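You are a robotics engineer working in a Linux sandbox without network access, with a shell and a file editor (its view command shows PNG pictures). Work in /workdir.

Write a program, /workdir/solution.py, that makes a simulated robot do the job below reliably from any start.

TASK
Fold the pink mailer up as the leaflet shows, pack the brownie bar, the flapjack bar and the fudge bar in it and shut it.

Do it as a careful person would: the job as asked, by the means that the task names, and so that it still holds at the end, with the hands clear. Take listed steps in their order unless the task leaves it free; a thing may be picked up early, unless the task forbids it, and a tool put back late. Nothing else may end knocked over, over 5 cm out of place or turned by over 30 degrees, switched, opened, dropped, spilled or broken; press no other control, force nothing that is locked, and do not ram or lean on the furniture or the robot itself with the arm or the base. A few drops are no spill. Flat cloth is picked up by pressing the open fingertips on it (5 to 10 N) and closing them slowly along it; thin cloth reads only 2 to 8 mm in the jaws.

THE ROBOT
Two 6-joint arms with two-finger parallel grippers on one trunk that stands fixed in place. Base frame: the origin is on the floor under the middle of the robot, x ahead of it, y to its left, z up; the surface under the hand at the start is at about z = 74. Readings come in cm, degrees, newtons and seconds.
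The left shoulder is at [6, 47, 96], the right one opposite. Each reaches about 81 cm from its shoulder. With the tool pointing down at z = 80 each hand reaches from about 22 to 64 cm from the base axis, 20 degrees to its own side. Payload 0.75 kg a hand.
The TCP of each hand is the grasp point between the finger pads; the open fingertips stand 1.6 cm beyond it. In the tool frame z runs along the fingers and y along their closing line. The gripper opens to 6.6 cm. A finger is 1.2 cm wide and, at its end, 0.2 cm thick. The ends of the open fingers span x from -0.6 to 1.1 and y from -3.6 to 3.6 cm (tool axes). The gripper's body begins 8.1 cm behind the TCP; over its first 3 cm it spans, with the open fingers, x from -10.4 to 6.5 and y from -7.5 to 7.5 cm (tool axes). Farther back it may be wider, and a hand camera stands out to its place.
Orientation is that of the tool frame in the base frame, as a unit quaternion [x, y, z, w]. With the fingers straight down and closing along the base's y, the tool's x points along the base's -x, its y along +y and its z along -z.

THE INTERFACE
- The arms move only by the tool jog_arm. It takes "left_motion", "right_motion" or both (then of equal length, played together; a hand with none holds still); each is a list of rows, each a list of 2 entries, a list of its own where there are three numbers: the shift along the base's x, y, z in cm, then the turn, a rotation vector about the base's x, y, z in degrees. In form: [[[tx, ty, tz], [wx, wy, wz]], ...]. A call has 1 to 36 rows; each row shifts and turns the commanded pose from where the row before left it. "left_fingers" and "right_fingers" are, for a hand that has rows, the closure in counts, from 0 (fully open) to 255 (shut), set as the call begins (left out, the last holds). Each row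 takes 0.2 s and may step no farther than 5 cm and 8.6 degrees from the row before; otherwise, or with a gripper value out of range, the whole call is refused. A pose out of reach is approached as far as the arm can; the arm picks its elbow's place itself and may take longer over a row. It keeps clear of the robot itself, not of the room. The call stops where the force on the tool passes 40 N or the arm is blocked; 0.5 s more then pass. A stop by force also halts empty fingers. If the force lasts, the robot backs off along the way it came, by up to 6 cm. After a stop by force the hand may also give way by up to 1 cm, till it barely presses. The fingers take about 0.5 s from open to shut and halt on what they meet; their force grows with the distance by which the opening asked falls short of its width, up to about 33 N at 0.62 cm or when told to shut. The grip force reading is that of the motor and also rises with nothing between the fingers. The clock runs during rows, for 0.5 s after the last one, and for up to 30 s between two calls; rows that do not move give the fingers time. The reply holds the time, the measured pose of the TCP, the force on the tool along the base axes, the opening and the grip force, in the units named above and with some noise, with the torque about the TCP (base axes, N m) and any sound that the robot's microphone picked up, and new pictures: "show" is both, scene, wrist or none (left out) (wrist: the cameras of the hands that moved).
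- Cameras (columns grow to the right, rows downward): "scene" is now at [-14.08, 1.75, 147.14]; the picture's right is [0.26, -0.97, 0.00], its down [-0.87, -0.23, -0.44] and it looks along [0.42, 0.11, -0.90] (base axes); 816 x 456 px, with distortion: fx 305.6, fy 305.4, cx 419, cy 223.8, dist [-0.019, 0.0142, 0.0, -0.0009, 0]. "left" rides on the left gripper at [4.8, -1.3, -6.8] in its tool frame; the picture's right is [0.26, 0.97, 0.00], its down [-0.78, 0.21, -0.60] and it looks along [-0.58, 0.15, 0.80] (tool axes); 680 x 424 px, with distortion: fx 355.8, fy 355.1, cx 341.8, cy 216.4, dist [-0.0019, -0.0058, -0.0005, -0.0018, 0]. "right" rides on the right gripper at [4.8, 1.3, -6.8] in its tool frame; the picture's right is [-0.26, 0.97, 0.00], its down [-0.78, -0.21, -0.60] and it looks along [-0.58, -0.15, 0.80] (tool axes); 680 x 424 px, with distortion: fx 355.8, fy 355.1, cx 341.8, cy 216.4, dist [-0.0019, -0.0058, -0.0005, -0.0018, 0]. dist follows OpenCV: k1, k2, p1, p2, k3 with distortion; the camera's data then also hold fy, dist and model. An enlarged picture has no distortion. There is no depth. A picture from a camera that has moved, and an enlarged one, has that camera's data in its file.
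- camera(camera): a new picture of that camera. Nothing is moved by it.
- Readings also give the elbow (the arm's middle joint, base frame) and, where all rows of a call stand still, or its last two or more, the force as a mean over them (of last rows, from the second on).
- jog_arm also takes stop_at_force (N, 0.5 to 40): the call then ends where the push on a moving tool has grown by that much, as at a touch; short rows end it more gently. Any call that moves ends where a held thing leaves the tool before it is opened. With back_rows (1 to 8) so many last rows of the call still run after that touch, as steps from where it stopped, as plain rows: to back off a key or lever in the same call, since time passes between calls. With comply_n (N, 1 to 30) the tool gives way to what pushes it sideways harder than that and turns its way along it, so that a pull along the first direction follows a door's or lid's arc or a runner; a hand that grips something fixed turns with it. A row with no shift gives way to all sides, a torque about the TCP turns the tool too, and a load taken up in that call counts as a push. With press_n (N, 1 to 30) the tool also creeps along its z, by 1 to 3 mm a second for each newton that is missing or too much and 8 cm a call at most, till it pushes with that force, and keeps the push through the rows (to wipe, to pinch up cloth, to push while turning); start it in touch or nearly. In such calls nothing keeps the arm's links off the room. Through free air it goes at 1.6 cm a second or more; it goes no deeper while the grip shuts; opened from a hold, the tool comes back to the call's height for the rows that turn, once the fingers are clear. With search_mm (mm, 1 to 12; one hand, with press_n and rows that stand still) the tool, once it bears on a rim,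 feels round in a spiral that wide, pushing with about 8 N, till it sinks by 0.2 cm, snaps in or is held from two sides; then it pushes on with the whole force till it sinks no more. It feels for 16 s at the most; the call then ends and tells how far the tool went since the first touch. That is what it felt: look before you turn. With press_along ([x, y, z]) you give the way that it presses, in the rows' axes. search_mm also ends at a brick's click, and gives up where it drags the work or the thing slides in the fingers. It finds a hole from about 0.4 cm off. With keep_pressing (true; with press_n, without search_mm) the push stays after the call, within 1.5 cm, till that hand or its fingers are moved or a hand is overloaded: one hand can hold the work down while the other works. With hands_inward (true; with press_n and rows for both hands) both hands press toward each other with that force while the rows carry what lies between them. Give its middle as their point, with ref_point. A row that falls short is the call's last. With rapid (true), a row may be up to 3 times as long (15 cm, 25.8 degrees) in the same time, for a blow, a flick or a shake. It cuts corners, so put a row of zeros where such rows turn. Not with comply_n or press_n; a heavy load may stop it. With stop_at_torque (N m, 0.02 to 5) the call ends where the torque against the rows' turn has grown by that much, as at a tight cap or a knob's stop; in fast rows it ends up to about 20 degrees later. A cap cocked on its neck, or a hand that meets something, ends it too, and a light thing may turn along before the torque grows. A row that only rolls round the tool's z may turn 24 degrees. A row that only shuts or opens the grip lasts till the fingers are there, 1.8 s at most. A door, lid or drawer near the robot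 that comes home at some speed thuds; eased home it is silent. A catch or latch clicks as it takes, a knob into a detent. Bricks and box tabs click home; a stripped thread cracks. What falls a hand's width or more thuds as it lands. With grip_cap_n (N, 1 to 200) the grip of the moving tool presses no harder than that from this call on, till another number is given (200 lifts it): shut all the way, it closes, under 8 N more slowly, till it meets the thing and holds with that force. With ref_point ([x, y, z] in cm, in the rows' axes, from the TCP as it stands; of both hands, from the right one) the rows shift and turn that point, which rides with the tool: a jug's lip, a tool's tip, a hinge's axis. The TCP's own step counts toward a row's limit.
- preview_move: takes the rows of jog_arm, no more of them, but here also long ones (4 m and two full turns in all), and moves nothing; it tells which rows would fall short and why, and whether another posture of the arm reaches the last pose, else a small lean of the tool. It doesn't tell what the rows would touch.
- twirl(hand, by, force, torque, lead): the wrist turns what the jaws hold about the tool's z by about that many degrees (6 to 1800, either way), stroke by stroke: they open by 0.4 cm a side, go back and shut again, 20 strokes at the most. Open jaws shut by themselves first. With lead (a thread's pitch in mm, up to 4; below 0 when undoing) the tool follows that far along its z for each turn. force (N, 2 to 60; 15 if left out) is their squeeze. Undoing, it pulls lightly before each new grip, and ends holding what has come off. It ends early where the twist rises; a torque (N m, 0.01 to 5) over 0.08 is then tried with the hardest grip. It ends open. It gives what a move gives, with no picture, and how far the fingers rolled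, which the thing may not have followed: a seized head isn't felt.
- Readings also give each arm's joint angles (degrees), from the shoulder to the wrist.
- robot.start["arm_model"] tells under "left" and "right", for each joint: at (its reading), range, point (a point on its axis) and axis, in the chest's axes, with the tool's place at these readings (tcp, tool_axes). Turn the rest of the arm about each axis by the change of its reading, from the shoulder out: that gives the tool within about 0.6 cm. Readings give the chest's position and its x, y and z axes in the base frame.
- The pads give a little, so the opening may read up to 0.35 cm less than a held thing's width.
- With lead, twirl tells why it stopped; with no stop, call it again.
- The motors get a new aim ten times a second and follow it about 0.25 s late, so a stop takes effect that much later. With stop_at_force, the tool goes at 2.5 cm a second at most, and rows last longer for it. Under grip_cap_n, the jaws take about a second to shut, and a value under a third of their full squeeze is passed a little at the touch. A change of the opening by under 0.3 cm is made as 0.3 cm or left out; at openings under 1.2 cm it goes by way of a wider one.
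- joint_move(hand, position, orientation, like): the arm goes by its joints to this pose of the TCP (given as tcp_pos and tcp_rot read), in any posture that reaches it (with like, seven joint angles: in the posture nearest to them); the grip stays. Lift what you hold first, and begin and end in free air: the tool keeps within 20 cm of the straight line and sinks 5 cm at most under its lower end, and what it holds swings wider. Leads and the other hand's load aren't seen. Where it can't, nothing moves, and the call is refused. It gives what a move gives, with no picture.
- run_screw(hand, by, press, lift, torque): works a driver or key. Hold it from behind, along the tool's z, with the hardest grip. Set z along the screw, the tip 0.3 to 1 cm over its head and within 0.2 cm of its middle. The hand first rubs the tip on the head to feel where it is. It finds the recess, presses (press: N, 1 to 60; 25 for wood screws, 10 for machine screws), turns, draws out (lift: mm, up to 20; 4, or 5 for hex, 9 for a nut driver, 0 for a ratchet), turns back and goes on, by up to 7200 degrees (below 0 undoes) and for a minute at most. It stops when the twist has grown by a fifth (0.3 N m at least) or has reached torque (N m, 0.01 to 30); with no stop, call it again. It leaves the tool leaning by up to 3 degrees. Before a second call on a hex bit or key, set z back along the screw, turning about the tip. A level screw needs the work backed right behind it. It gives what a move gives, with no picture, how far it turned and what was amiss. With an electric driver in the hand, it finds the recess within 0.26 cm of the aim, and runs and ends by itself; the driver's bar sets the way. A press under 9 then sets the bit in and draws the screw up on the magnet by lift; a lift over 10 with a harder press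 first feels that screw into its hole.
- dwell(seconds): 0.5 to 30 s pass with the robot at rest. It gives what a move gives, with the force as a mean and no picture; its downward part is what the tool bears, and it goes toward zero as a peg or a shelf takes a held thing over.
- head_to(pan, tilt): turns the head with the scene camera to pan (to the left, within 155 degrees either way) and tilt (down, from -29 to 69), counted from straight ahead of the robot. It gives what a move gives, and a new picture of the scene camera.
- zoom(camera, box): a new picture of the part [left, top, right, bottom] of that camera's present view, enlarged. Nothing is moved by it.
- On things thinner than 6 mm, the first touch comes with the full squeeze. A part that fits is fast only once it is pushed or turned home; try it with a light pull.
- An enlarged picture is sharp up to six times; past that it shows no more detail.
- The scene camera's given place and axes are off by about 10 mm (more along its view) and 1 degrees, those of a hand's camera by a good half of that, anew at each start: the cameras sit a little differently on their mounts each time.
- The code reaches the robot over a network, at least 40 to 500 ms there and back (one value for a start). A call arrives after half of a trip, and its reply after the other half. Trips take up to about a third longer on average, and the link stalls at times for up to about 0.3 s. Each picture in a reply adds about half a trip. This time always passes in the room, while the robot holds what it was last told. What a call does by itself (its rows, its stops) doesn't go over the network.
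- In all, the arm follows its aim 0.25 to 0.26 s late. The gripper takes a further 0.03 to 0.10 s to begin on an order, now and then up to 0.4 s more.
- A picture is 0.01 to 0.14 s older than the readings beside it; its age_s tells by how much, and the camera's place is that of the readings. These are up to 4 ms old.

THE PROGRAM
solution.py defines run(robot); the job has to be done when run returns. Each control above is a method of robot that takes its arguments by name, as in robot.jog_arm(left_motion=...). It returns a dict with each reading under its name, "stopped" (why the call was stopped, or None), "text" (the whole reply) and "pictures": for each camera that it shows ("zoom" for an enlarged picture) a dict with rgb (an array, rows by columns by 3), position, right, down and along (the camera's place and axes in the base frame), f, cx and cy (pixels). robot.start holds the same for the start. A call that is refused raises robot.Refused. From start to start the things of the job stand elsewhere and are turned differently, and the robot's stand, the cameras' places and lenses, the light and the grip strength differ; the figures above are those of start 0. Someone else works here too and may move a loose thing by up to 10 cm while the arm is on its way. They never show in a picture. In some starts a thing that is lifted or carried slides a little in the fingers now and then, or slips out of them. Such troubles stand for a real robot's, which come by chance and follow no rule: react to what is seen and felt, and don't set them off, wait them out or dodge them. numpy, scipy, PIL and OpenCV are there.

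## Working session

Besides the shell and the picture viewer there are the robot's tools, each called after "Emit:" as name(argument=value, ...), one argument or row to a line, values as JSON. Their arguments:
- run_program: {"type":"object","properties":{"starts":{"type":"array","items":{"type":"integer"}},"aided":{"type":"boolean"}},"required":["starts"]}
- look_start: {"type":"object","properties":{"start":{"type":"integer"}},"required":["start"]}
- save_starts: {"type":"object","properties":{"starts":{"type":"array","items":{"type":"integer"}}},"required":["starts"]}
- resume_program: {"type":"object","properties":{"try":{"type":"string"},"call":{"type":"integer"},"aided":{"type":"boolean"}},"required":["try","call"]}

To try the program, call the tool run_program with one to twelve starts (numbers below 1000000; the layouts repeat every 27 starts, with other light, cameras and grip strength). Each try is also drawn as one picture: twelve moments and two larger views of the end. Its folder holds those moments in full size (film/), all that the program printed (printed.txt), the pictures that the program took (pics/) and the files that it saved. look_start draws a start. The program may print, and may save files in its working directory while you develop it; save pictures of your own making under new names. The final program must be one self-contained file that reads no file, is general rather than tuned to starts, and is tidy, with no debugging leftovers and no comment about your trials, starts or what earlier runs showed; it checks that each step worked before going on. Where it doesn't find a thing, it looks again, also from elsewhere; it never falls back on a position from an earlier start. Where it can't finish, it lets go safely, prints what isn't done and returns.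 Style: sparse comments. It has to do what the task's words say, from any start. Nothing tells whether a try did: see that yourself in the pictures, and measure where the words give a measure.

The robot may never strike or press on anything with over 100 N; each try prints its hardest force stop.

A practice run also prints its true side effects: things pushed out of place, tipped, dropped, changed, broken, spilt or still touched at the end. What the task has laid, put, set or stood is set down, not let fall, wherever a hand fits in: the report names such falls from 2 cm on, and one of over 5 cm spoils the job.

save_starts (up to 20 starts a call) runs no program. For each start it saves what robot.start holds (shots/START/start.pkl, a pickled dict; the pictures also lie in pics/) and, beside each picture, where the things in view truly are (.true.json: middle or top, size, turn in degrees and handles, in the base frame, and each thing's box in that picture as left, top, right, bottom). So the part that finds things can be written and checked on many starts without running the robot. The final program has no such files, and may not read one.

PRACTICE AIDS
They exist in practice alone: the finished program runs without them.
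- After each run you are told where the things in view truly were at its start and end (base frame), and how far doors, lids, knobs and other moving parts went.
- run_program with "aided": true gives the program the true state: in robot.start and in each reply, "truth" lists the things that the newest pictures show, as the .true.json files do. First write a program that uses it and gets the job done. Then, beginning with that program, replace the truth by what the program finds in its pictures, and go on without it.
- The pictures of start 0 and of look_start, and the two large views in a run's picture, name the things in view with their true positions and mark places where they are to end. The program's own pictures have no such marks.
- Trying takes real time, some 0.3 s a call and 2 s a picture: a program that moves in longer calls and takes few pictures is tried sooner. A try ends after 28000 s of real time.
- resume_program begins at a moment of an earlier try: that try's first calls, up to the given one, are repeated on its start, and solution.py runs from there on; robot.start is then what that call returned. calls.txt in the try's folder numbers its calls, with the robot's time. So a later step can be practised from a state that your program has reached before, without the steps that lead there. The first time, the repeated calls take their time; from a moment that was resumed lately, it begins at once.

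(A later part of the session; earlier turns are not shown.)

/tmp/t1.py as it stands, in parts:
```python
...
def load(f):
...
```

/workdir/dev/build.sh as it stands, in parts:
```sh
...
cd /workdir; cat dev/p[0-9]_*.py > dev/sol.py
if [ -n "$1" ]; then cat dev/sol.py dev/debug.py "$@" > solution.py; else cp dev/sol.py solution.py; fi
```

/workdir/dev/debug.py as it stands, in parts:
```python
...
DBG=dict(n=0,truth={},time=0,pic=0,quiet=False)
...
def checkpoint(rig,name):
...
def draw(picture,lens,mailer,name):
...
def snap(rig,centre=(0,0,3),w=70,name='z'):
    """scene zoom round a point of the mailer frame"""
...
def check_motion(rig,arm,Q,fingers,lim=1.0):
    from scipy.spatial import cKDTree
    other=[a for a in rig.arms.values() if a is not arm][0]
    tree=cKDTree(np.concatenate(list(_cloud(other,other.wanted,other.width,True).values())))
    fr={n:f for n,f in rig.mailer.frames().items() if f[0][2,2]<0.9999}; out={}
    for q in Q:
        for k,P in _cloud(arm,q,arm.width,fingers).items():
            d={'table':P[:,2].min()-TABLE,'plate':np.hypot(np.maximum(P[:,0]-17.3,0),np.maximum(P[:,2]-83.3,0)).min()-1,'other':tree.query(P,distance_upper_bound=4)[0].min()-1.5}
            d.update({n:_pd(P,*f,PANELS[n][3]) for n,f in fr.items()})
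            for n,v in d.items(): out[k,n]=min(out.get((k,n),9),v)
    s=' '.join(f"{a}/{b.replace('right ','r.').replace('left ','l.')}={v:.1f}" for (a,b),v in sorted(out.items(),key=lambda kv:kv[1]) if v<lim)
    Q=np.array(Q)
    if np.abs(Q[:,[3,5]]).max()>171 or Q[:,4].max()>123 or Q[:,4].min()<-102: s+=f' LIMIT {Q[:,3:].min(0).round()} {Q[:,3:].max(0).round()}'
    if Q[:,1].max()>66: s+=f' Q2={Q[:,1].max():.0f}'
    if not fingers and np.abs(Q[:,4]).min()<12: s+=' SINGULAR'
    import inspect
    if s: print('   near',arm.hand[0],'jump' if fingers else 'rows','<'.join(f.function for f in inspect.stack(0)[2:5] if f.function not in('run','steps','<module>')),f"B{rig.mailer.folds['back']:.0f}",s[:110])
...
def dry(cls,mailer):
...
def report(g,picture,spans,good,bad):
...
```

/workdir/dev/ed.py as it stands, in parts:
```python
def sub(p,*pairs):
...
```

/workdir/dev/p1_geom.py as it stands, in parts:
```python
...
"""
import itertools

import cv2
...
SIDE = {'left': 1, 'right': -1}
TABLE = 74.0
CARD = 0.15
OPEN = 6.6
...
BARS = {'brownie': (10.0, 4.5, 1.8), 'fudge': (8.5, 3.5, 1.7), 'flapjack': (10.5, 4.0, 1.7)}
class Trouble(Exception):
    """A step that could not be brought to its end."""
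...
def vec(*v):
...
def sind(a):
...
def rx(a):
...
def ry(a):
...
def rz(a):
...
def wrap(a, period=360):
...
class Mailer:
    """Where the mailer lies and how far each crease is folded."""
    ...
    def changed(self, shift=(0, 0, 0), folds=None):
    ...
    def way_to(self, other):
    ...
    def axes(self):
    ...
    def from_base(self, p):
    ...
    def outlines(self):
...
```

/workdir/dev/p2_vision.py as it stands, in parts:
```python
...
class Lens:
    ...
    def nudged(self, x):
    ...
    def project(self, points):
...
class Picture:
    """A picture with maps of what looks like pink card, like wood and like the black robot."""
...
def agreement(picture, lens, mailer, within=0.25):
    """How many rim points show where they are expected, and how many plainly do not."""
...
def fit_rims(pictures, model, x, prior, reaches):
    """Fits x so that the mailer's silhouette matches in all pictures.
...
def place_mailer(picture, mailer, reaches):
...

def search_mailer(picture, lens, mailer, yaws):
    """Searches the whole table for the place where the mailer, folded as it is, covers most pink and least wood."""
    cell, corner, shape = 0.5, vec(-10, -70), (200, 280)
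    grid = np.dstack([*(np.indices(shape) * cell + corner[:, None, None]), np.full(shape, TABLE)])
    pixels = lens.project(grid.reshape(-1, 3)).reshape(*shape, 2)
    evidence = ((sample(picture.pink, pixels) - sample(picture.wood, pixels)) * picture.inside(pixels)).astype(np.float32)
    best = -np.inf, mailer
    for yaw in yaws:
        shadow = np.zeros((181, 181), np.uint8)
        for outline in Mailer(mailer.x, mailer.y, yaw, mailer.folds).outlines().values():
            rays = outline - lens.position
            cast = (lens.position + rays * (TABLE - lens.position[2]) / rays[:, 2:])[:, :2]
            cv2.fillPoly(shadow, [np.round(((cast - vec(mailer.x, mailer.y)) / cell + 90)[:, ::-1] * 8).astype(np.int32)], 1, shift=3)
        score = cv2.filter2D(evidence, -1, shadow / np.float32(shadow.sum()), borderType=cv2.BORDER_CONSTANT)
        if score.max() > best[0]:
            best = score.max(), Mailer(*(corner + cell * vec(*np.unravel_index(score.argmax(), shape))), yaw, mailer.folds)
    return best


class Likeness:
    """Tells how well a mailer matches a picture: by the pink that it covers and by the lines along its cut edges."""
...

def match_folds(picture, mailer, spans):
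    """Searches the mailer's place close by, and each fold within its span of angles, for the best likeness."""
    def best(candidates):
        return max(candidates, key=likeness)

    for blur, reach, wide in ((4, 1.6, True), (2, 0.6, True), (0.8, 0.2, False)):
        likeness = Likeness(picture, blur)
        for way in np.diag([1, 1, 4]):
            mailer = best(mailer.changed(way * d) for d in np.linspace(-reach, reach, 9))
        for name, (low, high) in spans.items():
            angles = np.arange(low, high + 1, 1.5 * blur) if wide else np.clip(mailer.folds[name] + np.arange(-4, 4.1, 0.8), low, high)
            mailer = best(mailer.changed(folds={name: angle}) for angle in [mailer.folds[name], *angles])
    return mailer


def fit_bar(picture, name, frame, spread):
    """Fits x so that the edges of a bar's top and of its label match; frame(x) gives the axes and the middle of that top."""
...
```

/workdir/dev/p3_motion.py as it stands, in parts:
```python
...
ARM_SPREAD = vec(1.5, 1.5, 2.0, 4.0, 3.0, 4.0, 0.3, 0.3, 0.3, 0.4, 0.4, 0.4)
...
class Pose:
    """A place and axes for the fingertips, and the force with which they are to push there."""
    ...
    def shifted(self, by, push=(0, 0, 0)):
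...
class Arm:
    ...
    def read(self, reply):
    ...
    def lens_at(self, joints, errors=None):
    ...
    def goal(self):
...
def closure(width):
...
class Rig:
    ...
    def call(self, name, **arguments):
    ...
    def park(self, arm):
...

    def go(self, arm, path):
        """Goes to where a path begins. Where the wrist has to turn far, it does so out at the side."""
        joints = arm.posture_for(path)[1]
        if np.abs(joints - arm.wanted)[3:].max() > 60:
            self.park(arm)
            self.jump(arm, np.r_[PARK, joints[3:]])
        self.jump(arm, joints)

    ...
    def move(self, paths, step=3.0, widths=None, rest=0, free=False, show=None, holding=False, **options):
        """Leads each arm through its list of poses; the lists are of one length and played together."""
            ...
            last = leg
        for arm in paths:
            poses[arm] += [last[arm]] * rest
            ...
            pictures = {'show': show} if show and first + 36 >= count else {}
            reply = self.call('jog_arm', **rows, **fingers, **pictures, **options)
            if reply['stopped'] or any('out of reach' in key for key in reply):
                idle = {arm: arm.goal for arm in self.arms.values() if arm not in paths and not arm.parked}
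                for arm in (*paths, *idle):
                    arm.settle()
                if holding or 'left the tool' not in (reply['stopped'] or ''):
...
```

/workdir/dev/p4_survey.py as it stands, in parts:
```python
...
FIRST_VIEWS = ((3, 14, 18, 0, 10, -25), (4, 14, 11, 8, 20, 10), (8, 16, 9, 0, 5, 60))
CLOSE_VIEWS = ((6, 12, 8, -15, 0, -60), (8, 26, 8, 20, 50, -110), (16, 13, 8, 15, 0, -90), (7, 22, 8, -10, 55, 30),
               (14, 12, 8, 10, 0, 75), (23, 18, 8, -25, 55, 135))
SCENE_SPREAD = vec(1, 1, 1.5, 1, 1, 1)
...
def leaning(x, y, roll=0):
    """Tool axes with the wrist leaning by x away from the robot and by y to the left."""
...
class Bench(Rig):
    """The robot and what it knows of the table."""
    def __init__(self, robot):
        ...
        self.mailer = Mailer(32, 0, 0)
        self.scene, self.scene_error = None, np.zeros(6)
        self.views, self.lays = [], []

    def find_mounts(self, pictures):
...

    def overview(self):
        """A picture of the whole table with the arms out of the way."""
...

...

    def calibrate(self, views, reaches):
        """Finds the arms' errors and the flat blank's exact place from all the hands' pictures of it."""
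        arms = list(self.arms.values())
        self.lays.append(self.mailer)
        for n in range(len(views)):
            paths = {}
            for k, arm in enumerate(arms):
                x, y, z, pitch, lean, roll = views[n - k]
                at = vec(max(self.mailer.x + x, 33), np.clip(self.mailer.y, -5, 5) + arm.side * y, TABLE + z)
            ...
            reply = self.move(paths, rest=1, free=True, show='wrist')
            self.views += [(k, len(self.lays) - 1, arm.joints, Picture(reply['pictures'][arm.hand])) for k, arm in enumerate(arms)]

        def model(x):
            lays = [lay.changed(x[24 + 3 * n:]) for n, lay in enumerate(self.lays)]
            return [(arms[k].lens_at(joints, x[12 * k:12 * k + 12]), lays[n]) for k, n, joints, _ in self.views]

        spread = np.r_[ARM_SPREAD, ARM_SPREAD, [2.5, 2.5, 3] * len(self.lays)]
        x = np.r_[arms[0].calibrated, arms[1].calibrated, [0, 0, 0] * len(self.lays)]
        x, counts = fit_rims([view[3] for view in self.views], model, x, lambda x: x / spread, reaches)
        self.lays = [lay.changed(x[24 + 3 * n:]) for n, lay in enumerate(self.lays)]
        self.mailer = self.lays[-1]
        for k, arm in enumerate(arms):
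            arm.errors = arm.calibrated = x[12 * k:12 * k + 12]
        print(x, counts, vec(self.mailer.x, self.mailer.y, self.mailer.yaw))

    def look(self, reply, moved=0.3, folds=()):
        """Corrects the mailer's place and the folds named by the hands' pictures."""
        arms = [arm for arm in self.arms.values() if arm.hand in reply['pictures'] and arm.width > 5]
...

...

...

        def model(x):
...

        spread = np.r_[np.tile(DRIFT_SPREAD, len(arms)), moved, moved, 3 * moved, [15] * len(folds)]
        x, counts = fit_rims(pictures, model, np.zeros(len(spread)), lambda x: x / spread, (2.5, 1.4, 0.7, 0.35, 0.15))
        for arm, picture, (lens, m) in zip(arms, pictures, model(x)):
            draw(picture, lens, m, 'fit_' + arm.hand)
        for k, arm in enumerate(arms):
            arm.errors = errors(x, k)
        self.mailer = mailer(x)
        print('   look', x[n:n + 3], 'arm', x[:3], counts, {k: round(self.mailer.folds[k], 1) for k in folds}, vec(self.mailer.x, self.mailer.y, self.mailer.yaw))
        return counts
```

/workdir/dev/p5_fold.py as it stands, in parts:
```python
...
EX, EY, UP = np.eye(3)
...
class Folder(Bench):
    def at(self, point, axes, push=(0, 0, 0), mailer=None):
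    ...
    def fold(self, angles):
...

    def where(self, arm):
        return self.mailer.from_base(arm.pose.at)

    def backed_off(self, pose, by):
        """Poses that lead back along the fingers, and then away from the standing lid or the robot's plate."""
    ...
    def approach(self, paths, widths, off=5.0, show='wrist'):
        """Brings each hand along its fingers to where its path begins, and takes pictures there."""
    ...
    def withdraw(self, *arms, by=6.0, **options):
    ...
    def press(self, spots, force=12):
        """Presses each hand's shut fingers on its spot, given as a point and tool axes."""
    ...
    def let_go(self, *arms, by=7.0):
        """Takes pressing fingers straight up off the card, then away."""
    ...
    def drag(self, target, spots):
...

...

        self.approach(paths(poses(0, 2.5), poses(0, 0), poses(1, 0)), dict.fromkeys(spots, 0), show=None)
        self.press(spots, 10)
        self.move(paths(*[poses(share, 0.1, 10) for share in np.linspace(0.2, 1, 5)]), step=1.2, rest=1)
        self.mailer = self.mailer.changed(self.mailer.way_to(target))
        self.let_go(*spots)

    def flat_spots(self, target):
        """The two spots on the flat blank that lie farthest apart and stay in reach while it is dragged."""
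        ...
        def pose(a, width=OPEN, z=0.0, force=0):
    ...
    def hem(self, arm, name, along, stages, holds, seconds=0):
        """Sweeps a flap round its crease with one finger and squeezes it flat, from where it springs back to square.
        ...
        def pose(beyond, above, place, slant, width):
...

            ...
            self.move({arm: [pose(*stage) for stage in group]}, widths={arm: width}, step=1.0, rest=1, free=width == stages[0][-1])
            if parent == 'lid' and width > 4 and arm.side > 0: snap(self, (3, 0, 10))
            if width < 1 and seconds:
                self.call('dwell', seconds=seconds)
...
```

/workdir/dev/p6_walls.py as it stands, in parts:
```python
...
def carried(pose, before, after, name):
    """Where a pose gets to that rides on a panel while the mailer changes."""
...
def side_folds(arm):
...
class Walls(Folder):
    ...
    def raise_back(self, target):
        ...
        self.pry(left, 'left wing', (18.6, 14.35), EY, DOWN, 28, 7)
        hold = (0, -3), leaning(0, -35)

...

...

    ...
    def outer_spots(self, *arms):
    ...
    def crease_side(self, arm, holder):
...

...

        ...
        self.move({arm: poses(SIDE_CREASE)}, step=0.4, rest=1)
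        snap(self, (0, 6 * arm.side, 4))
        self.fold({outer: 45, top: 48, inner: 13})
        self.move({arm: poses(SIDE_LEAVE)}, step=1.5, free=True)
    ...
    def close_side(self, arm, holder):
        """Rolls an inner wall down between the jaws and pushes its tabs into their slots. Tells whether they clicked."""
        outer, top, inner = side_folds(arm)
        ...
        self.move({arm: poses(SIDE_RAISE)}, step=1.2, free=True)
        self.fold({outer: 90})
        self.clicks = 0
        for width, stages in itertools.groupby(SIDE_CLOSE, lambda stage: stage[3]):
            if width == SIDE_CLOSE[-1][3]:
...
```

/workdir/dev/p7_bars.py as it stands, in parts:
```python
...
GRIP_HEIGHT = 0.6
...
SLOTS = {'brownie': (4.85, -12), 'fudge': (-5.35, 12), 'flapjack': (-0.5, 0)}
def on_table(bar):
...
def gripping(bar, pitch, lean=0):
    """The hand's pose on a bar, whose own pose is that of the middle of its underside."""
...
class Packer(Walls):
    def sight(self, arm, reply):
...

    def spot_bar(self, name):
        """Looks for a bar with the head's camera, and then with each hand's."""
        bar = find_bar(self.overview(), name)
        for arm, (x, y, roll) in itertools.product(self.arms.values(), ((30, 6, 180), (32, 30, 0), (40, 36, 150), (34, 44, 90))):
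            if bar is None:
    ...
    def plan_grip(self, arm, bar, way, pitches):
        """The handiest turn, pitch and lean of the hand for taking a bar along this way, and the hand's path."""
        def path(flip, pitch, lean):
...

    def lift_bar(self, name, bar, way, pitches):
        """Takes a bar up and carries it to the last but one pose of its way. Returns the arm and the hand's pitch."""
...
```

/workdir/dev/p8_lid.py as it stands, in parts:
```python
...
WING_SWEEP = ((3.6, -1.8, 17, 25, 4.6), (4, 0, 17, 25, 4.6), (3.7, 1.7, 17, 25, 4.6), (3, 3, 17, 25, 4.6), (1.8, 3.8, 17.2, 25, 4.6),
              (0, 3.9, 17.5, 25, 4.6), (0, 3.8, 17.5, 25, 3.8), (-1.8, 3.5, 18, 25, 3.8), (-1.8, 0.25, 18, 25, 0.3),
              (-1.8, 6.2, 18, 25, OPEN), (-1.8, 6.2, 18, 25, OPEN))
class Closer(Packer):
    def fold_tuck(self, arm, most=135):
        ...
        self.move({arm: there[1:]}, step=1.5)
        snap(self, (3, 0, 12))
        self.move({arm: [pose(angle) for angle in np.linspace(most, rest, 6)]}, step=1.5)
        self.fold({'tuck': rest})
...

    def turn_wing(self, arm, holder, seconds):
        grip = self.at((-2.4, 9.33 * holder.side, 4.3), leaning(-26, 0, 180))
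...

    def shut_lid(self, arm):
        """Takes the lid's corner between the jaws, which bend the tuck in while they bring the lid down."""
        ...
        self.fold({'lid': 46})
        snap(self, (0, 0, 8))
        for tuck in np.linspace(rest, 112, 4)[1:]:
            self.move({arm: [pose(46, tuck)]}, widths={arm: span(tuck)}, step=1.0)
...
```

View /tmp/m.png

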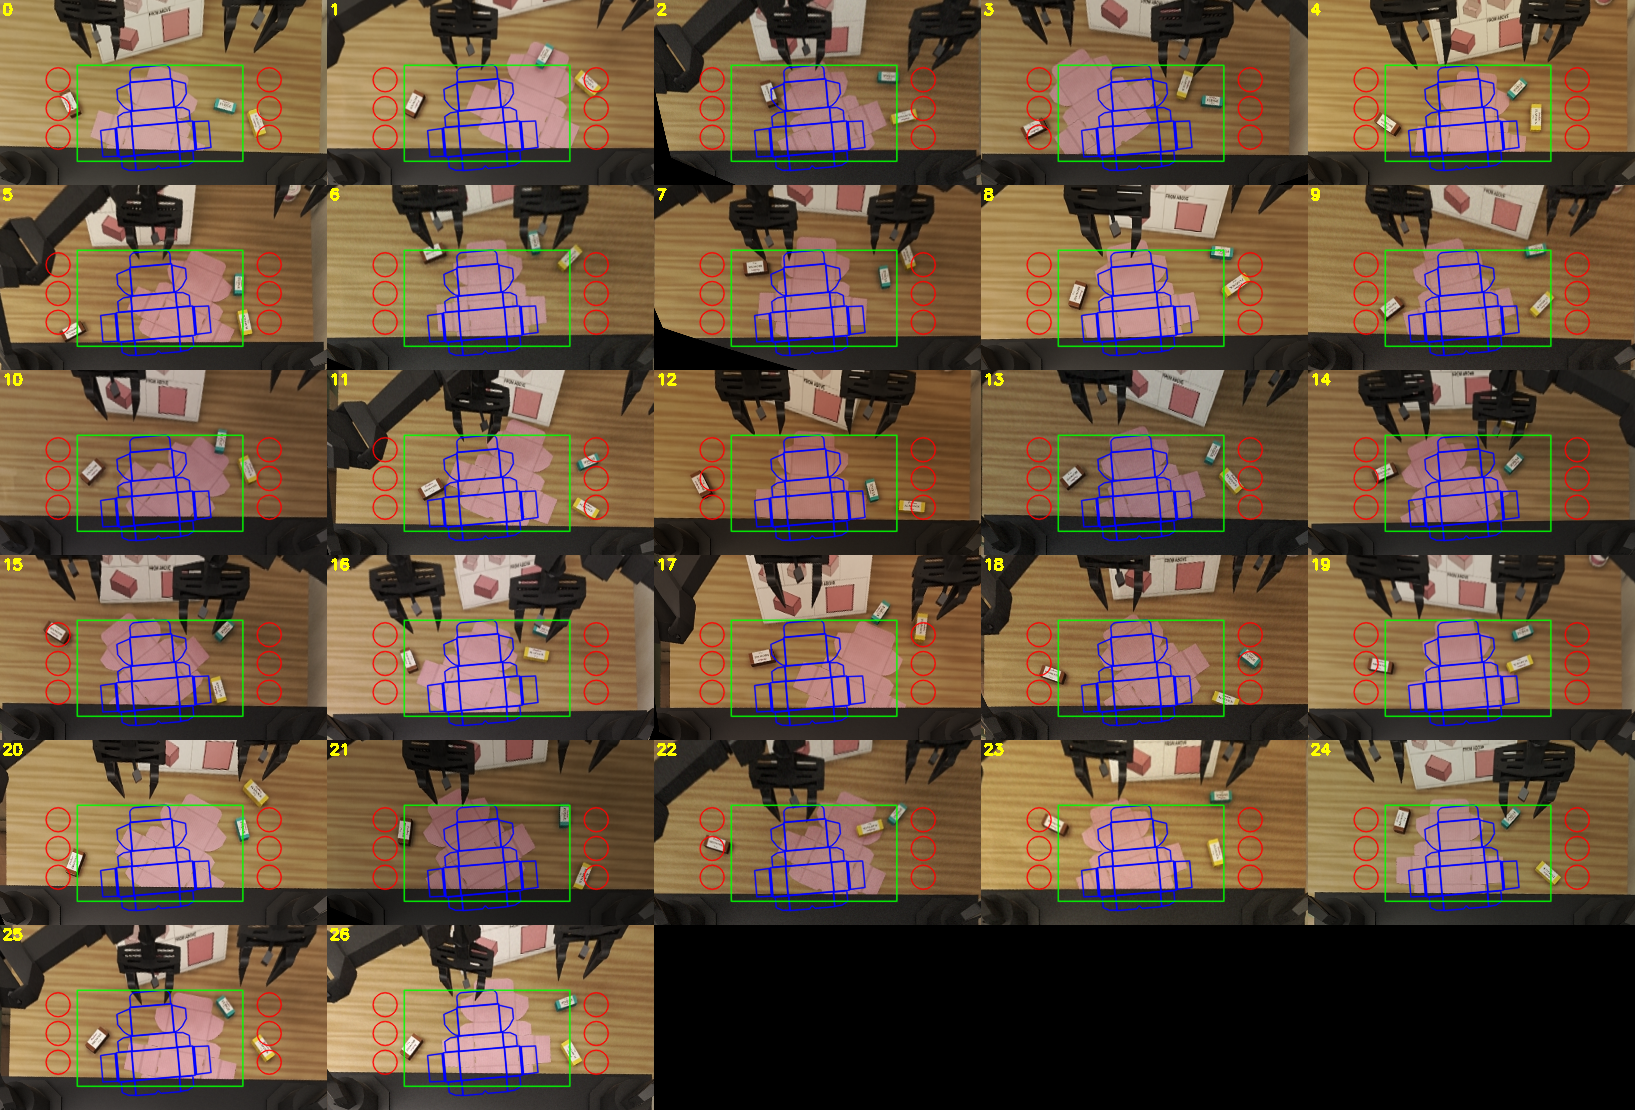

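```bash
cd /workdir; cat > /tmp/s.py <<'E'
from ed import sub
sub('p1_geom.py','import itertools\n','import contextlib\nimport itertools\n')
sub('p2_vision.py','def search_mailer(picture, lens, mailer, yaws):','def search_mailer(picture, mailer, yaws):',
 '    cell, corner, shape = 0.5, vec(-10, -70), (200, 280)','    lens, cell, corner, shape = picture.lens, 0.5, vec(-10, -70), (200, 280)',
 'def match_folds(picture, mailer, spans):\n    """Searches the mailer\'s place close by, and each fold within its span of angles, for the best likeness."""',
 '''SPANS = {'back': (0, 110), 'front': (0, 120), 'ear': (-45, 130), 'outer': (0, 95), 'top': (0, 100), 'inner': (0, 120),
         'lid': (0, 95), 'tuck': (0, 130), 'wing': (-20, 130)}


def match_folds(picture, mailer, names):
    """Searches the mailer's place close by, and all angles of the folds named, for the best likeness."""''',
 '        for name, (low, high) in spans.items():\n','        for name in names:\n            low, high = SPANS[name.split()[-1]]\n')
sub('p3_motion.py','''            reply = self.call('jog_arm', **rows, **fingers, **pictures, **options)
''','''            try:
                reply = self.call('jog_arm', **rows, **fingers, **pictures, **options)
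            except self.robot.Refused as refusal:
                reply = {'stopped': str(refusal)}
''','''    def go(self, arm, path):''','''    def park_both(self):
        for arm in self.arms.values():
            self.park(arm)

    def go(self, arm, path):''')
p='/workdir/dev/p4_survey.py'; s=open(p).read()
a=s.index('    def overview('); b=s.index('    def calibrate(')
s=s[:a]+'''    def overview(self, pan=0):
        """A picture of the whole table with the arms out of the way."""
        self.park_both()
        picture = Picture(self.call('head_to', pan=pan, tilt=48)['pictures']['scene'])
        self.scene = picture.lens
        picture.lens = picture.lens.nudged(self.scene_error)
        return picture

    def mailer_view(self):
        """An enlarged picture of the mailer from the head's camera."""
        pixels, size = self.scene.nudged(self.scene_error).project(np.concatenate(list(self.mailer.outlines().values()))), vec(816, 456)
        half = size * np.clip(((np.ptp(pixels, axis=0) / 2 + 14) / size).max(), 0.1, 0.5)
        middle = np.clip((pixels.min(0) + pixels.max(0)) / 2, half, size - half)
        picture = Picture(self.call('zoom', camera='scene', box=np.r_[middle - half, middle + half].round().tolist())['pictures']['zoom'])
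        picture.lens = picture.lens.nudged(self.scene_error)
        return picture

    def find_mailer(self, shapes=({},)):
        """Searches the whole table for the mailer in one of these shapes."""
        for pan in (0, 25, -25):
            picture = self.overview(pan)
            found = [search_mailer(picture, self.mailer.changed(folds=shape), range(-90, 91, 5)) for shape in shapes]
            found = [place_mailer(picture, mailer, (3, 1.8, 0.8))[0] for score, mailer in found if score > 0.4]
            if found:
                self.mailer = max(found, key=Likeness(picture, 2))
                return self.overview() if pan else picture
        raise Trouble('the mailer is not to be seen')

    def align_scene(self):
        """Brings the scene camera into line with the hands, by the flat blank that both have seen."""
        self.park_both()
        self.scene_error = np.zeros(6)
        picture = self.mailer_view()
        self.scene_error, counts = fit_rims([picture], lambda x: [(picture.lens.nudged(x), self.mailer)], self.scene_error,
                                            lambda x: x / SCENE_SPREAD, (4, 2.5, 1.4, 0.7, 0.35, 0.2))
        print('   scene', self.scene_error, counts)

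    def survey(self, names=(), guesses=()):
        """Finds the mailer's place and the folds named from the head's camera. The guesses are other shapes that it may have."""
        self.park_both()
        shapes = [self.mailer.folds, *(self.mailer.folds | guess for guess in guesses), self.seen_folds]
        for attempt in range(3):
            if attempt:
                self.find_mailer(shapes)
            picture = self.mailer_view()
            mailer = place_mailer(picture, self.mailer, (3, 1.5, 0.7))[0]
            mailer = max([mailer] + [mailer.changed(folds=shape) for shape in shapes], key=Likeness(picture, 4))
            self.mailer, (good, bad) = place_mailer(picture, match_folds(picture, mailer, names), (0.5, 0.25))
            report(self, picture, names, good, bad)
            if good > 50 and bad < (0.15, 0.25, 0.5)[attempt] * good:
                self.seen_folds = self.mailer.folds
                return
        raise Trouble('the mailer does not look as it should')

    def check_place(self):
        picture = self.mailer_view()
        good, bad = agreement(picture, picture.lens, self.mailer, 1.0)
        print('   place', good, bad)
        if bad > 0.4 * good + 5:
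            raise Trouble('the mailer has moved')

'''+s[b:]
open(p,'w').write(s)
sub('p4_survey.py','        self.scene, self.scene_error = None','        self.seen_folds = self.mailer.folds\n        self.scene, self.scene_error = None',
'''    def calibrate(self, views, reaches):''','''    def calibrate(self, stances, reaches):''',
'''        arms = list(self.arms.values())
        self.lays.append(self.mailer)
        for n in range(len(views)):''','''        arms, views, lays = list(self.arms.values()), list(self.views), self.lays + [self.mailer]
        for n in range(len(stances)):''','= views[n - k]','= stances[n - k]',
'            self.views += [(k, len(self.lays) - 1,','            views += [(k, len(lays) - 1,',
'''        def model(x):
            lays = [lay.changed(x[24 + 3 * n:]) for n, lay in enumerate(self.lays)]
            return [(arms[k].lens_at(joints, x[12 * k:12 * k + 12]), lays[n]) for k, n, joints, _ in self.views]

        spread = np.r_[ARM_SPREAD, ARM_SPREAD, [2.5, 2.5, 3] * len(self.lays)]
        x = np.r_[arms[0].calibrated, arms[1].calibrated, [0, 0, 0] * len(self.lays)]
        x, counts = fit_rims([view[3] for view in self.views], model, x, lambda x: x / spread, reaches)
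        self.lays = [lay.changed(x[24 + 3 * n:]) for n, lay in enumerate(self.lays)]
        self.mailer = self.lays[-1]
        for k, arm in enumerate(arms):
            arm.errors = arm.calibrated = x[12 * k:12 * k + 12]
        print(x, counts, vec(self.mailer.x, self.mailer.y, self.mailer.yaw))
''','''        def model(x):
            return [(arms[k].lens_at(joints, x[12 * k:12 * k + 12]), lays[n].changed(x[24 + 3 * n:])) for k, n, joints, _ in views]

        spread = np.r_[ARM_SPREAD, ARM_SPREAD, [2.5, 2.5, 3] * len(lays)]
        x = np.r_[arms[0].calibrated, arms[1].calibrated, [0, 0, 0] * len(lays)]
        x, (good, bad) = fit_rims([view[3] for view in views], model, x, lambda x: x / spread, reaches)
        print('   calib', x, good, bad, [tuple(agreement(v[3], *m).astype(int).tolist()) for v, m in zip(views, model(x))])
        if good < 100 or bad > 0.2 * good:
            raise Trouble("the hands' pictures of the blank do not agree")
        self.views, self.lays = views, [lay.changed(x[24 + 3 * n:]) for n, lay in enumerate(lays)]
        self.mailer = self.lays[-1]
        for k, arm in enumerate(arms):
            arm.errors = arm.calibrated = x[12 * k:12 * k + 12]
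        self.align_scene()
''','''        x, counts = fit_rims(pictures, model, np.zeros(len(spread)), lambda x: x / spread, (2.5, 1.4, 0.7, 0.35, 0.15))
        for arm, picture, (lens, m) in zip(arms, pictures, model(x)):
            draw(picture, lens, m, 'fit_' + arm.hand)
''','''        x, (good, bad) = fit_rims(pictures, model, np.zeros(len(spread)), lambda x: x / spread, (2.5, 1.4, 0.7, 0.35, 0.15))
        for arm, picture, (lens, m) in zip(arms, pictures, model(x)): draw(picture, lens, m, 'fit_' + arm.hand)
        print('   look', x[n:n + 3], (int(good), int(bad)), {k: round(float(mailer(x).folds[k]), 1) for k in folds}, vec(mailer(x).x, mailer(x).y, mailer(x).yaw))
        if bad > good + 5:
            raise Trouble('the mailer is not where it was')
''','''        print('   look', x[n:n + 3], 'arm', x[:3], counts, {k: round(self.mailer.folds[k], 1) for k in folds}, vec(self.mailer.x, self.mailer.y, self.mailer.yaw))
        return counts
''','')
sub('p5_fold.py','''        self.press(spots, 10)
''','''        self.press(spots, 10)
        self.check_place()
''','''            if parent == 'lid' and width > 4 and arm.side > 0: snap(self, (3, 0, 10))
''','','''    def where(self, arm):
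        return self.mailer.from_base(arm.pose.at)

''','')
sub('p6_walls.py','hold = (0, -3)','hold = (0.8, -3)','''        self.fold({outer: 90})
        self.clicks = 0
''','''        if self.mailer.folds[outer] < 75:
            self.clicks = 0
        self.fold({outer: 90})
''',' Tells whether they clicked.','',
'''        snap(self, (0, 6 * arm.side, 4))
        self.fold({outer: 45, top: 48, inner: 13})''','''        self.fold({outer: 45, top: 40, inner: 15})''',
'''        snap(self, (0, 6 * arm.side, 4))
''','')
p='/workdir/dev/p7_bars.py'; s=open(p).read()
a=s.index('    def lift_bar('); 
s=s[:a]+'''    @contextlib.contextmanager
    def lifted(self, name, bar, way, pitches):
        """Takes a bar up, and gives the arm and the hand's pitch. On trouble, a bar that is still held is laid back."""
        arm = self.arms['left' if bar[1] > 0 else 'right']
        (flip, pitch, lean), path = self.plan_grip(arm, bar, way, pitches)
        reply = self.approach({arm: path}, {arm: OPEN}, 3)
        for height in (2.2, 0):
            seen = find_bar(self.sight(arm, reply), name)
            if seen is None or np.hypot(*(seen - bar)[:2]) > 1 + 1.5 * height or abs(wrap(seen[2] - bar[2], 180)) > 15:
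                raise Trouble(f'the {name} bar has moved')
            print('   bar', name, seen, seen - bar, round(find_bar.score, 2), flip, pitch, lean)
            bar = vec(seen[0], seen[1], bar[2] + wrap(seen[2] - bar[2], 180))
            grip = gripping(on_table(bar + vec(0, 0, flip)), pitch, lean)
            reply = self.move({arm: [grip.shifted(height * UP)]}, step=1.2, rest=1, free=height > 0, show='wrist' if height else None)
        self.move({arm: [grip]}, widths={arm: 0}, grip_cap_n=4.5, rest=7)
        try:
            self.move({arm: [grip.shifted(3 * UP)]}, step=1.0, holding=True)
            if abs(arm.width - BARS[name][1] + 0.1) > 0.5:
                raise Trouble(f'the {name} bar is not in the hand')
            yield arm, pitch
        except Trouble:
            if arm.width > BARS[name][1] - 0.4 and arm.squeeze > 2.5:
                height = 9 if np.linalg.norm(arm.goal.at - grip.at) > 5 else 3
                self.lay_bar(arm, name, [pose.shifted((TABLE + height - pose.at[2]) * UP) for pose in (arm.goal, grip)] + [grip])
            raise

    def lay_bar(self, arm, name, path):
        """Leads a bar down this path, lets go and leaves."""
        self.move({arm: path[:-1] + [path[-1].shifted(0.8 * UP)]}, step=1.2, holding=True, rest=1)
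        self.move({arm: [path[-1].shifted(np.zeros(3), -UP)]}, step=0.3, rest=1)
        self.move({arm: path[-1:]}, widths={arm: BARS[name][1] + 0.6}, grip_cap_n=200, rest=2)
        self.move({arm: [path[-1].shifted(UP), path[-1].shifted(-9 * path[-1].axes[:, 2])]}, step=1.5)

    def shift_bar(self, name, bar, spot):
        way = [on_table(spot).shifted(3 * UP), on_table(spot)]
        with self.lifted(name, bar, way, range(-40, 41, 4)) as (arm, pitch):
            self.move({arm: [gripping(way[0], pitch)]}, step=2, holding=True)
            self.lay_bar(arm, name, [gripping(way[1], pitch)])

    def slide_in_hand(self, picture, name, bar):
        """How far a held bar is from its expected pose: along itself, upward and in pitch."""
        def frame(x):
            return bar.axes @ ry(x[2]), bar.at + bar.axes @ (vec(x[0], 0, x[1] + GRIP_HEIGHT) + ry(x[2]) @ vec(0, 0, BARS[name][2] - GRIP_HEIGHT))

        x = fit_bar(picture, name, frame, vec(1, 0.5, 10))
        print('   in hand', x)
        return x

    def pack_bar(self, name, bar):
        """Lays a bar in its slot, and tells where the hand's camera then sees it."""
        y, lean = SLOTS[name]
        side = np.sign(bar[1])

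        def slot(x, z):
            return self.at((x, y, CARD + BARS[name][1] / 2 * sind(abs(lean)) + z), rx(-lean))

        beside = self.at((-2, 22 * side, 0), rz(-25 * side))
        way = [beside.shifted(3 * UP), beside.shifted(8.5 * UP), slot(-0.3, 8.2), slot(0, 0.8)]
        with self.lifted(name, bar, way, (-12, -16)) as (arm, pitch):
            reply = self.move({arm: [gripping(pose, pitch) for pose in way[:3]]}, step=2, holding=True, rest=1, show='wrist')
            held = arm.pose.axes @ leaning(pitch, 0, 180).T
            along, down, droop = self.slide_in_hand(self.sight(arm, reply), name, Pose(arm.pose.at - GRIP_HEIGHT * held[:, 2], held))
            if abs(along) > 1.5 or abs(droop) > 10:
                raise Trouble(f'the {name} bar slid in the fingers')
            self.lay_bar(arm, name, [gripping(slot(x - along, z), pitch) for x, z in ((0, 7), (0, 3), (0.3, 0))])
        return find_bar(self.sight(arm, self.withdraw(arm, by=3, widths={arm: OPEN}, show='wrist')), name)
'''
open(p,'w').write(s)
p='/workdir/dev/p8_lid.py'; s=open(p).read()
s=s.replace("        snap(self, (3, 0, 12))\n","").replace("        snap(self, (0, 0, 8))\n","")
a=s.index('    def turn_wing('); b=s.index('    def shut_lid(')
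s=s[:a]+'''    @contextlib.contextmanager
    def side_held(self, arm):
        """Holds the box by a finished side wall, and gives the hand's pose."""
        grip = self.at((-2.4, 9.33 * arm.side, 4.3), leaning(-26, 0, 180))
        self.approach({arm: [grip.shifted(-4.5 * grip.axes[:, 2]), grip]}, {arm: 3}, 3, None)
        self.move({arm: [grip]}, step=1.2, free=True)
        self.move({arm: [grip]}, widths={arm: 0}, grip_cap_n=20, rest=5)
        if not 0.3 < arm.width < 1:
            raise Trouble('the side wall is not in the hand')
        yield grip
        self.move({arm: [arm.goal]}, widths={arm: 3}, grip_cap_n=200, rest=1)
        self.withdraw(arm, by=8)

    def slide_box(self, target):
        arm = self.arms['left']
        with self.side_held(arm) as grip:
            self.move({arm: [carried(grip, self.mailer, target, 'floor')]}, step=0.8, rest=1)
            self.mailer = self.mailer.changed(self.mailer.way_to(target))

    def turn_wing(self, arm, holder):
        with self.side_held(holder):
            self.hem(arm, arm.hand + ' wing', EX, WING_SWEEP, {}, 8 if self.mailer.folds[arm.hand + ' wing'] > 45 else 1.5)

'''+s[b:]
open(p,'w').write(s)
E
dev/py /tmp/s.py
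cat > dev/p9_job.py <<'E'


# ---------------------------------------------------------------- the job

FLAT_PLACE, WORK_PLACE = Mailer(26.3, 3.3, 5), Mailer(41, 0.5, 0)
WORK_AREA = ((18, -33), (57, -33), (57, 36), (18, 36))
PARKING = tuple(itertools.product((40, 30, 46, 34, 51), (43, 47)))
WALLS = ['back', 'front']
EARS = [f'{hand} {end} ear' for hand in SIDE for end in WALLS]
SIDE_SHAPES = ((0, 0, 10), (45, 3, 12), (35, 40, 15), (45, 40, 15), (55, 40, 15), (50, 50, 50), (90, 90, 90))


def corners(name, bar):
    return bar[:2] + np.array(list(itertools.product((-0.5, 0.5), repeat=2))) * BARS[name][:2] @ rz(bar[2])[:2, :2].T


class Job(Closer):

    def back_off(self):
        """Lets go of whatever the hands hold or press on, and takes them off it."""
        for arm in self.arms.values():
            if not arm.parked:
                with contextlib.suppress(Trouble):
                    self.move({arm: [arm.goal.shifted(np.zeros(3))]}, widths={arm: arm.width + 1}, grip_cap_n=200, rest=2)
                    self.let_go(arm)

    def attempt(self, action, *arguments):
        try:
            return action(*arguments)
        except Trouble as trouble:
            print(f'Trouble: {trouble}')
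            self.back_off()

    def tries(self, complaint, done, count=3):
        """Counts the tries at a step until it is done."""
        for n in range(count):
            if done():
                return
            yield n
        if not done():
            raise Trouble(complaint)

    def folded(self, name, least):
        return lambda: self.mailer.folds[name] >= least

    def bring(self, place, slack):
        """Moves the mailer to a place, unless it lies near enough."""
        for _ in range(4):
            folds = self.mailer.folds
            if (np.abs(self.mailer.way_to(place)) < slack).all() or 10 < folds['left outer'] < 75:
                return
            if folds['left outer'] >= 75:
                self.attempt(self.slide_box, place)
            else:
                self.attempt(self.drag, place, self.outer_spots(*self.arms.values()) if folds['back'] > 20 else self.flat_spots(place))
            self.survey()

    def get_bearings(self):
        self.find_mounts(self.robot.start['pictures'])
        for _ in self.tries('the arms could not be checked against the blank', lambda: self.views):
            self.find_mailer()
            self.attempt(self.calibrate, FIRST_VIEWS, (3, 2, 1.4, 0.8, 0.5, 0.25))

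    def clear_table(self):
        """Lays the bars aside that are in the way of the folding."""
        for _ in range(8):
            picture = self.overview()
            bars = {name: self.spot_bar(name, picture) for name in BARS}
            area = cv2.convexHull(np.float32(np.concatenate([WORK_AREA, *(o[:, :2] for o in self.mailer.outlines().values())])))

            def clearance(name, bar):
                return -max(cv2.pointPolygonTest(area, tuple(corner), True) for corner in corners(name, bar))

            in_the_way = [name for name in BARS if clearance(name, bars[name]) < 0]
            if not in_the_way:
                return
            name = max(in_the_way, key=lambda name: abs(bars[name][1]))
            side = np.sign(bars[name][1])
            spots = [vec(x, y * side, -40 * side) for x, y in PARKING]
            spot = max(spots, key=lambda spot: min(clearance(name, spot), 1) + min(
                13, *(np.hypot(*(spot - bar)[:2]) for other, bar in bars.items() if other != name)))
            self.attempt(self.shift_bar, name, bars[name], spot)
        raise Trouble('the bars could not be laid aside')

    def stand_walls(self):
        self.survey()
        for _ in self.tries('the blank could not be laid ready', lambda: len(self.lays) > 1):
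            self.bring(FLAT_PLACE, (0.8, 2, 3))
            self.attempt(self.calibrate, CLOSE_VIEWS, (0.9, 0.6, 0.3, 0.15))
        checkpoint(self, 'b')
        for _ in self.tries('the back wall does not stand', self.folded('back', 65)):
            self.bring(FLAT_PLACE, (1.5, 3, 5))
            self.attempt(self.raise_back, WORK_PLACE)
            self.survey(['back', 'left back ear', 'right back ear'], [{'back': angle} for angle in (0, 30, 60, 85)])
        checkpoint(self, 'c')
        for _ in self.tries('the front wall does not stand', self.folded('front', 70)):
            self.bring(WORK_PLACE, (1.2, 2.5, 4))
            self.attempt(self.raise_front)
            self.survey(WALLS + EARS)

    def turn_ears(self):
        for (arm, holder), end in itertools.product(itertools.permutations(self.arms.values()), WALLS):
            ear = f'{arm.hand} {end} ear'
            for _ in self.tries(f'the {ear} is not turned in', self.folded(ear, 75)):
                self.bring(WORK_PLACE, (1.0, 2.5, 4))
                self.attempt(self.turn_ear, arm, holder, end)
                self.survey(WALLS + EARS)

    def square_walls(self, arm):
        for end in WALLS * 3:
            if self.mailer.folds[end] < 86:
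                self.attempt(self.square_wall, arm, end)
                self.survey(WALLS)

    def lock_side(self, arm, holder):
        outer, top, inner = names = side_folds(arm)
        first = self.mailer.folds[side_folds(holder)[0]] < 75

        def creased():
            return self.mailer.folds[outer] > 25 and self.mailer.folds[top] + self.mailer.folds[inner] > 35

        def work(action):
            self.bring(WORK_PLACE, (1.5, 3, 5))
            if first and self.mailer.folds[outer] < 75:
                self.square_walls(holder)
            self.attempt(action, arm, holder)
            self.survey(names + WALLS * first, [dict(zip(names, shape)) for shape in SIDE_SHAPES])
            if self.mailer.folds[outer] >= 75:
                self.fold(dict.fromkeys(names, 90))

        for _ in self.tries(f'the {arm.hand} wall could not be creased', creased):
            work(self.crease_side)
        checkpoint(self, 'g' + arm.hand[0])
        self.clicks = 0
        for _ in self.tries(f'the {arm.hand} wall is not locked', lambda: self.mailer.folds[outer] >= 75 and self.clicks, 4):
            work(self.close_side)

    def in_box(self, bar):
        return bar is not None and (np.abs(self.mailer.from_base((*bar[:2], TABLE))[:2]) < (3.5, 8)).all()

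    def pack(self, name):
        for _ in range(6):
            self.bring(WORK_PLACE, (2, 4, 6))
            bar = self.spot_bar(name, self.overview())
            if self.in_box(bar) or self.in_box(self.attempt(self.pack_bar, name, bar)):
                return
            self.survey()
        raise Trouble(f'the {name} bar is not packed')

    def shut(self):
        left, right = self.arms.values()
        self.survey(['lid'])
        for _ in self.tries('the tuck is not folded', self.folded('tuck', 35)):
            self.bring(WORK_PLACE, (1.5, 4, 6))
            self.attempt(self.fold_tuck, left)
            self.survey(['lid', 'tuck'])
        self.fold({'tuck': 66})
        for arm, holder in ((left, right), (right, left)):
            wing = arm.hand + ' wing'
            for _ in self.tries(f'the {wing} is not folded in', self.folded(wing, 88)):
                self.attempt(self.turn_wing, arm, holder)
                self.survey(['lid', wing])
        checkpoint(self, 'k')
        for _ in self.tries('the lid is not shut', self.folded('lid', 82)):
            self.attempt(self.shut_lid, left)
            self.survey(['lid'], [{'lid': 45, 'tuck': 66}, {'lid': 70, 'tuck': 100}])

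    def stages(self):
        left, right = self.arms.values()
        return [('finding the blank', self.get_bearings), ('laying the bars aside', self.clear_table),
                ('raising the front and back walls', self.stand_walls), ('turning the ears in', self.turn_ears),
                ('the left side wall', lambda: self.lock_side(left, right)), ('the right side wall', lambda: self.lock_side(right, left)),
                *((f'packing the {name} bar', lambda name=name: self.pack(name)) for name in SLOTS), ('shutting the lid', self.shut)]


def run(robot):
    job = Job(robot)
    stages = job.stages()
    try:
        while stages:
            stages[0][1]()
            stages.pop(0)
        print('The mailer is folded, packed and shut.')
    except Trouble as trouble:
        job.back_off()
        print(f'Stopped: {trouble}. Not done: {", ".join(name for name, _ in stages)}.')
    with contextlib.suppress(Trouble):
        job.park_both()
E
cat > /tmp/s.py <<'E'
from ed import sub
sub('p7_bars.py','''    def spot_bar(self, name):
        """Looks for a bar with the head's camera, and then with each hand's."""
        bar = find_bar(self.overview(), name)
''','''    def spot_bar(self, name, overview):
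        """Looks for a bar in the head's picture, and then with each hand's camera."""
        bar = find_bar(overview, name)
''')
sub('debug.py',"'other':tree.query","'leaf':np.linalg.norm(np.c_[np.maximum(57-P[:,0],0),np.maximum(np.abs(P[:,1])-25,0),np.maximum(P[:,2]-101,0)],axis=1).min(),'other':tree.query")
E
dev/py /tmp/s.py
cat > /tmp/e.py <<'E'
def go_on(g,first=0,last=99):
    try:
        for k,(name,f) in list(enumerate(g.stages()))[first:last]:
            t=time.time(); c=time.process_time(); f(); print(f'=== done {name} sim {DBG["time"]:.0f} real {time.time()-t:.0f} cpu {time.process_time()-c:.0f}'); 
            if k>0: checkpoint(g,str(k+1))
        builtins.print('ALL DONE')
    except Trouble as t:
        print('Trouble FINAL',t); builtins.print('FAILED',t); g.back_off()
    g.park_both()
def run(robot):
    g=Job(robot); DBG['truth'].update({t['name']:t for t in robot.start.get('truth',[])})
    go_on(g)
E
cat > /tmp/d.py <<'E'
import json
def dry_job(s,first=0,last=99):
    T={}
    for cam in ('left','right','scene'):
        d=json.load(open(f'/workdir/shots/{s}/pics/000_{cam}.true.json')); d=d if isinstance(d,list) else d['things']
        T.update({t['name']:t for t in d})
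    m=T['pink mailer']; g=dry(Job,Mailer(*m['centre'][:2],wrap(m['yaw']+90))); DBG['lim']=0.5
    B={b:vec(*T[b+' bar']['centre'][:2],T[b+' bar']['yaw']) for b in BARS}
    global find_bar,print
    print=lambda *a:None if str(a[0]).startswith(('   bar','===')) else builtins.print(s,*a)
    def fb(p,n): g.cur=n; return B[n]
    find_bar=fb; find_bar.score=1
    g.sight=lambda a,r:None; g.slide_in_hand=lambda *a:np.zeros(3); g.overview=lambda:g.park_both(); g.check_place=lambda:None
    _lay=g.lay_bar
    def lay(arm,name,path):
        _lay(arm,name,path); p=path[-1]; B[name]=vec(*p.at[:2],np.degrees(np.arctan2(-p.axes[0,1],p.axes[1,1])))
    g.lay_bar=lay
    def cal(st,r):
        try: Bench.calibrate(g,st,r)
        except KeyError: pass
        g.views=[1]; g.lays=g.lays+[1]; g.park_both()
    g.calibrate=cal; g.find_mounts=lambda p:None; g.find_mailer=g.park_both; g.robot.start={'pictures':0}
    _j=g.robot.jog_arm
    def j(**k):
        for h in SIDE:
            if k.get(h+'_fingers')==255 and k.get('grip_cap_n') in(4.5,20): k[h+'_fingers']=closure(BARS[g.cur][1] if k['grip_cap_n']<5 else 0.6); g.clicks=2
        return _j(**k)
    g.robot.jog_arm=j
    go_on(g,first,last); return g,B
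E
dev/dry.sh "$(cat /tmp/d.py; echo 'dry_job(26)')" 2>&1 | cut -c1-190 | tail -70
```

```text
== 2
== b
26    near r rows let_go<raise_back<attempt B54 d405/r.wing=0.1
26    near l rows raise_back<attempt<stand_walls B54 rail/l.wing=0.0 body/l.wing=0.0 rail/lid=0.3 d405/l.wing=0.4
== c
== 3
26    near l jump go<approach<hem B90 rail/leaf=0.7
26    near l rows approach<hem<turn_ear B90 rail/leaf=0.0
26    near l rows hem<turn_ear<attempt B90 rail/leaf=0.0
26    near r jump go<approach<hem B90 rail/leaf=0.0
26    near r rows approach<hem<turn_ear B90 rail/leaf=0.0
26    near r rows hem<turn_ear<attempt B90 rail/leaf=0.0
26    near r rows hem<turn_ear<attempt B90 d405/r.wing=0.5
26    near r rows withdraw<hem<turn_ear B90 d405/r.wing=0.5
== 4
26    near l rows pry<crease_side<attempt B90 rail/l.front ear=0.3
26    near l rows pry<crease_side<attempt B90 rail/l.front ear=0.3
26    near l rows crease_side<attempt<work B90 d405/l.wing=0.2
== gl
26    near l rows close_side<attempt<work B90 d405/l.wing=0.3
26    near l rows close_side<attempt<work B90 rail/other=0.4
26    near r rows let_go<close_side<attempt B90 cam/other=0.3
== 5
26    near r rows pry<crease_side<attempt B90 rail/r.front ear=0.3
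26    near r rows pry<crease_side<attempt B90 rail/r.front ear=0.3
26    near r rows crease_side<attempt<work B90 d405/r.wing=0.4
== gr
26    near r rows close_side<attempt<work B90 d405/r.wing=0.5
26    near r rows close_side<attempt<work B90 rail/other=0.4
26    near l rows let_go<close_side<attempt B90 cam/other=0.3
== 6
== 7
== 8
== 9
26    near l rows approach<hem<turn_wing B90 rail/leaf=0.0
26    near l rows hem<turn_wing<attempt B90 rail/leaf=0.0
26    near r rows approach<hem<turn_wing B90 rail/leaf=0.0
26    near r rows hem<turn_wing<attempt B90 rail/leaf=0.0
== k
26    near l jump go<approach<shut_lid B90 rail/leaf=0.0 d405/leaf=0.0 body/leaf=0.0
26    near l rows approach<shut_lid<attempt B90 rail/leaf=0.0 d405/leaf=0.0 body/leaf=0.0 fore/leaf=0.1
26    near l rows shut_lid<attempt<shut B90 rail/leaf=0.0 d405/leaf=0.0 body/leaf=0.0 rail/tuck=0.1 fore/leaf=0.1
== 10
ALL DONE
```

```bash
cd /workdir; python3 - <<'E'
import cv2,glob,numpy as np
f=sorted(glob.glob('runs/060_start26/pics/*scene.png'))[-1]; print(f)
a=cv2.resize(cv2.imread(f),None,fx=1.9,fy=1.9,interpolation=cv2.INTER_CUBIC)
cv2.imwrite('/tmp/m.png',a)
E
```

```text
runs/060_start26/pics/450_scene.png
```

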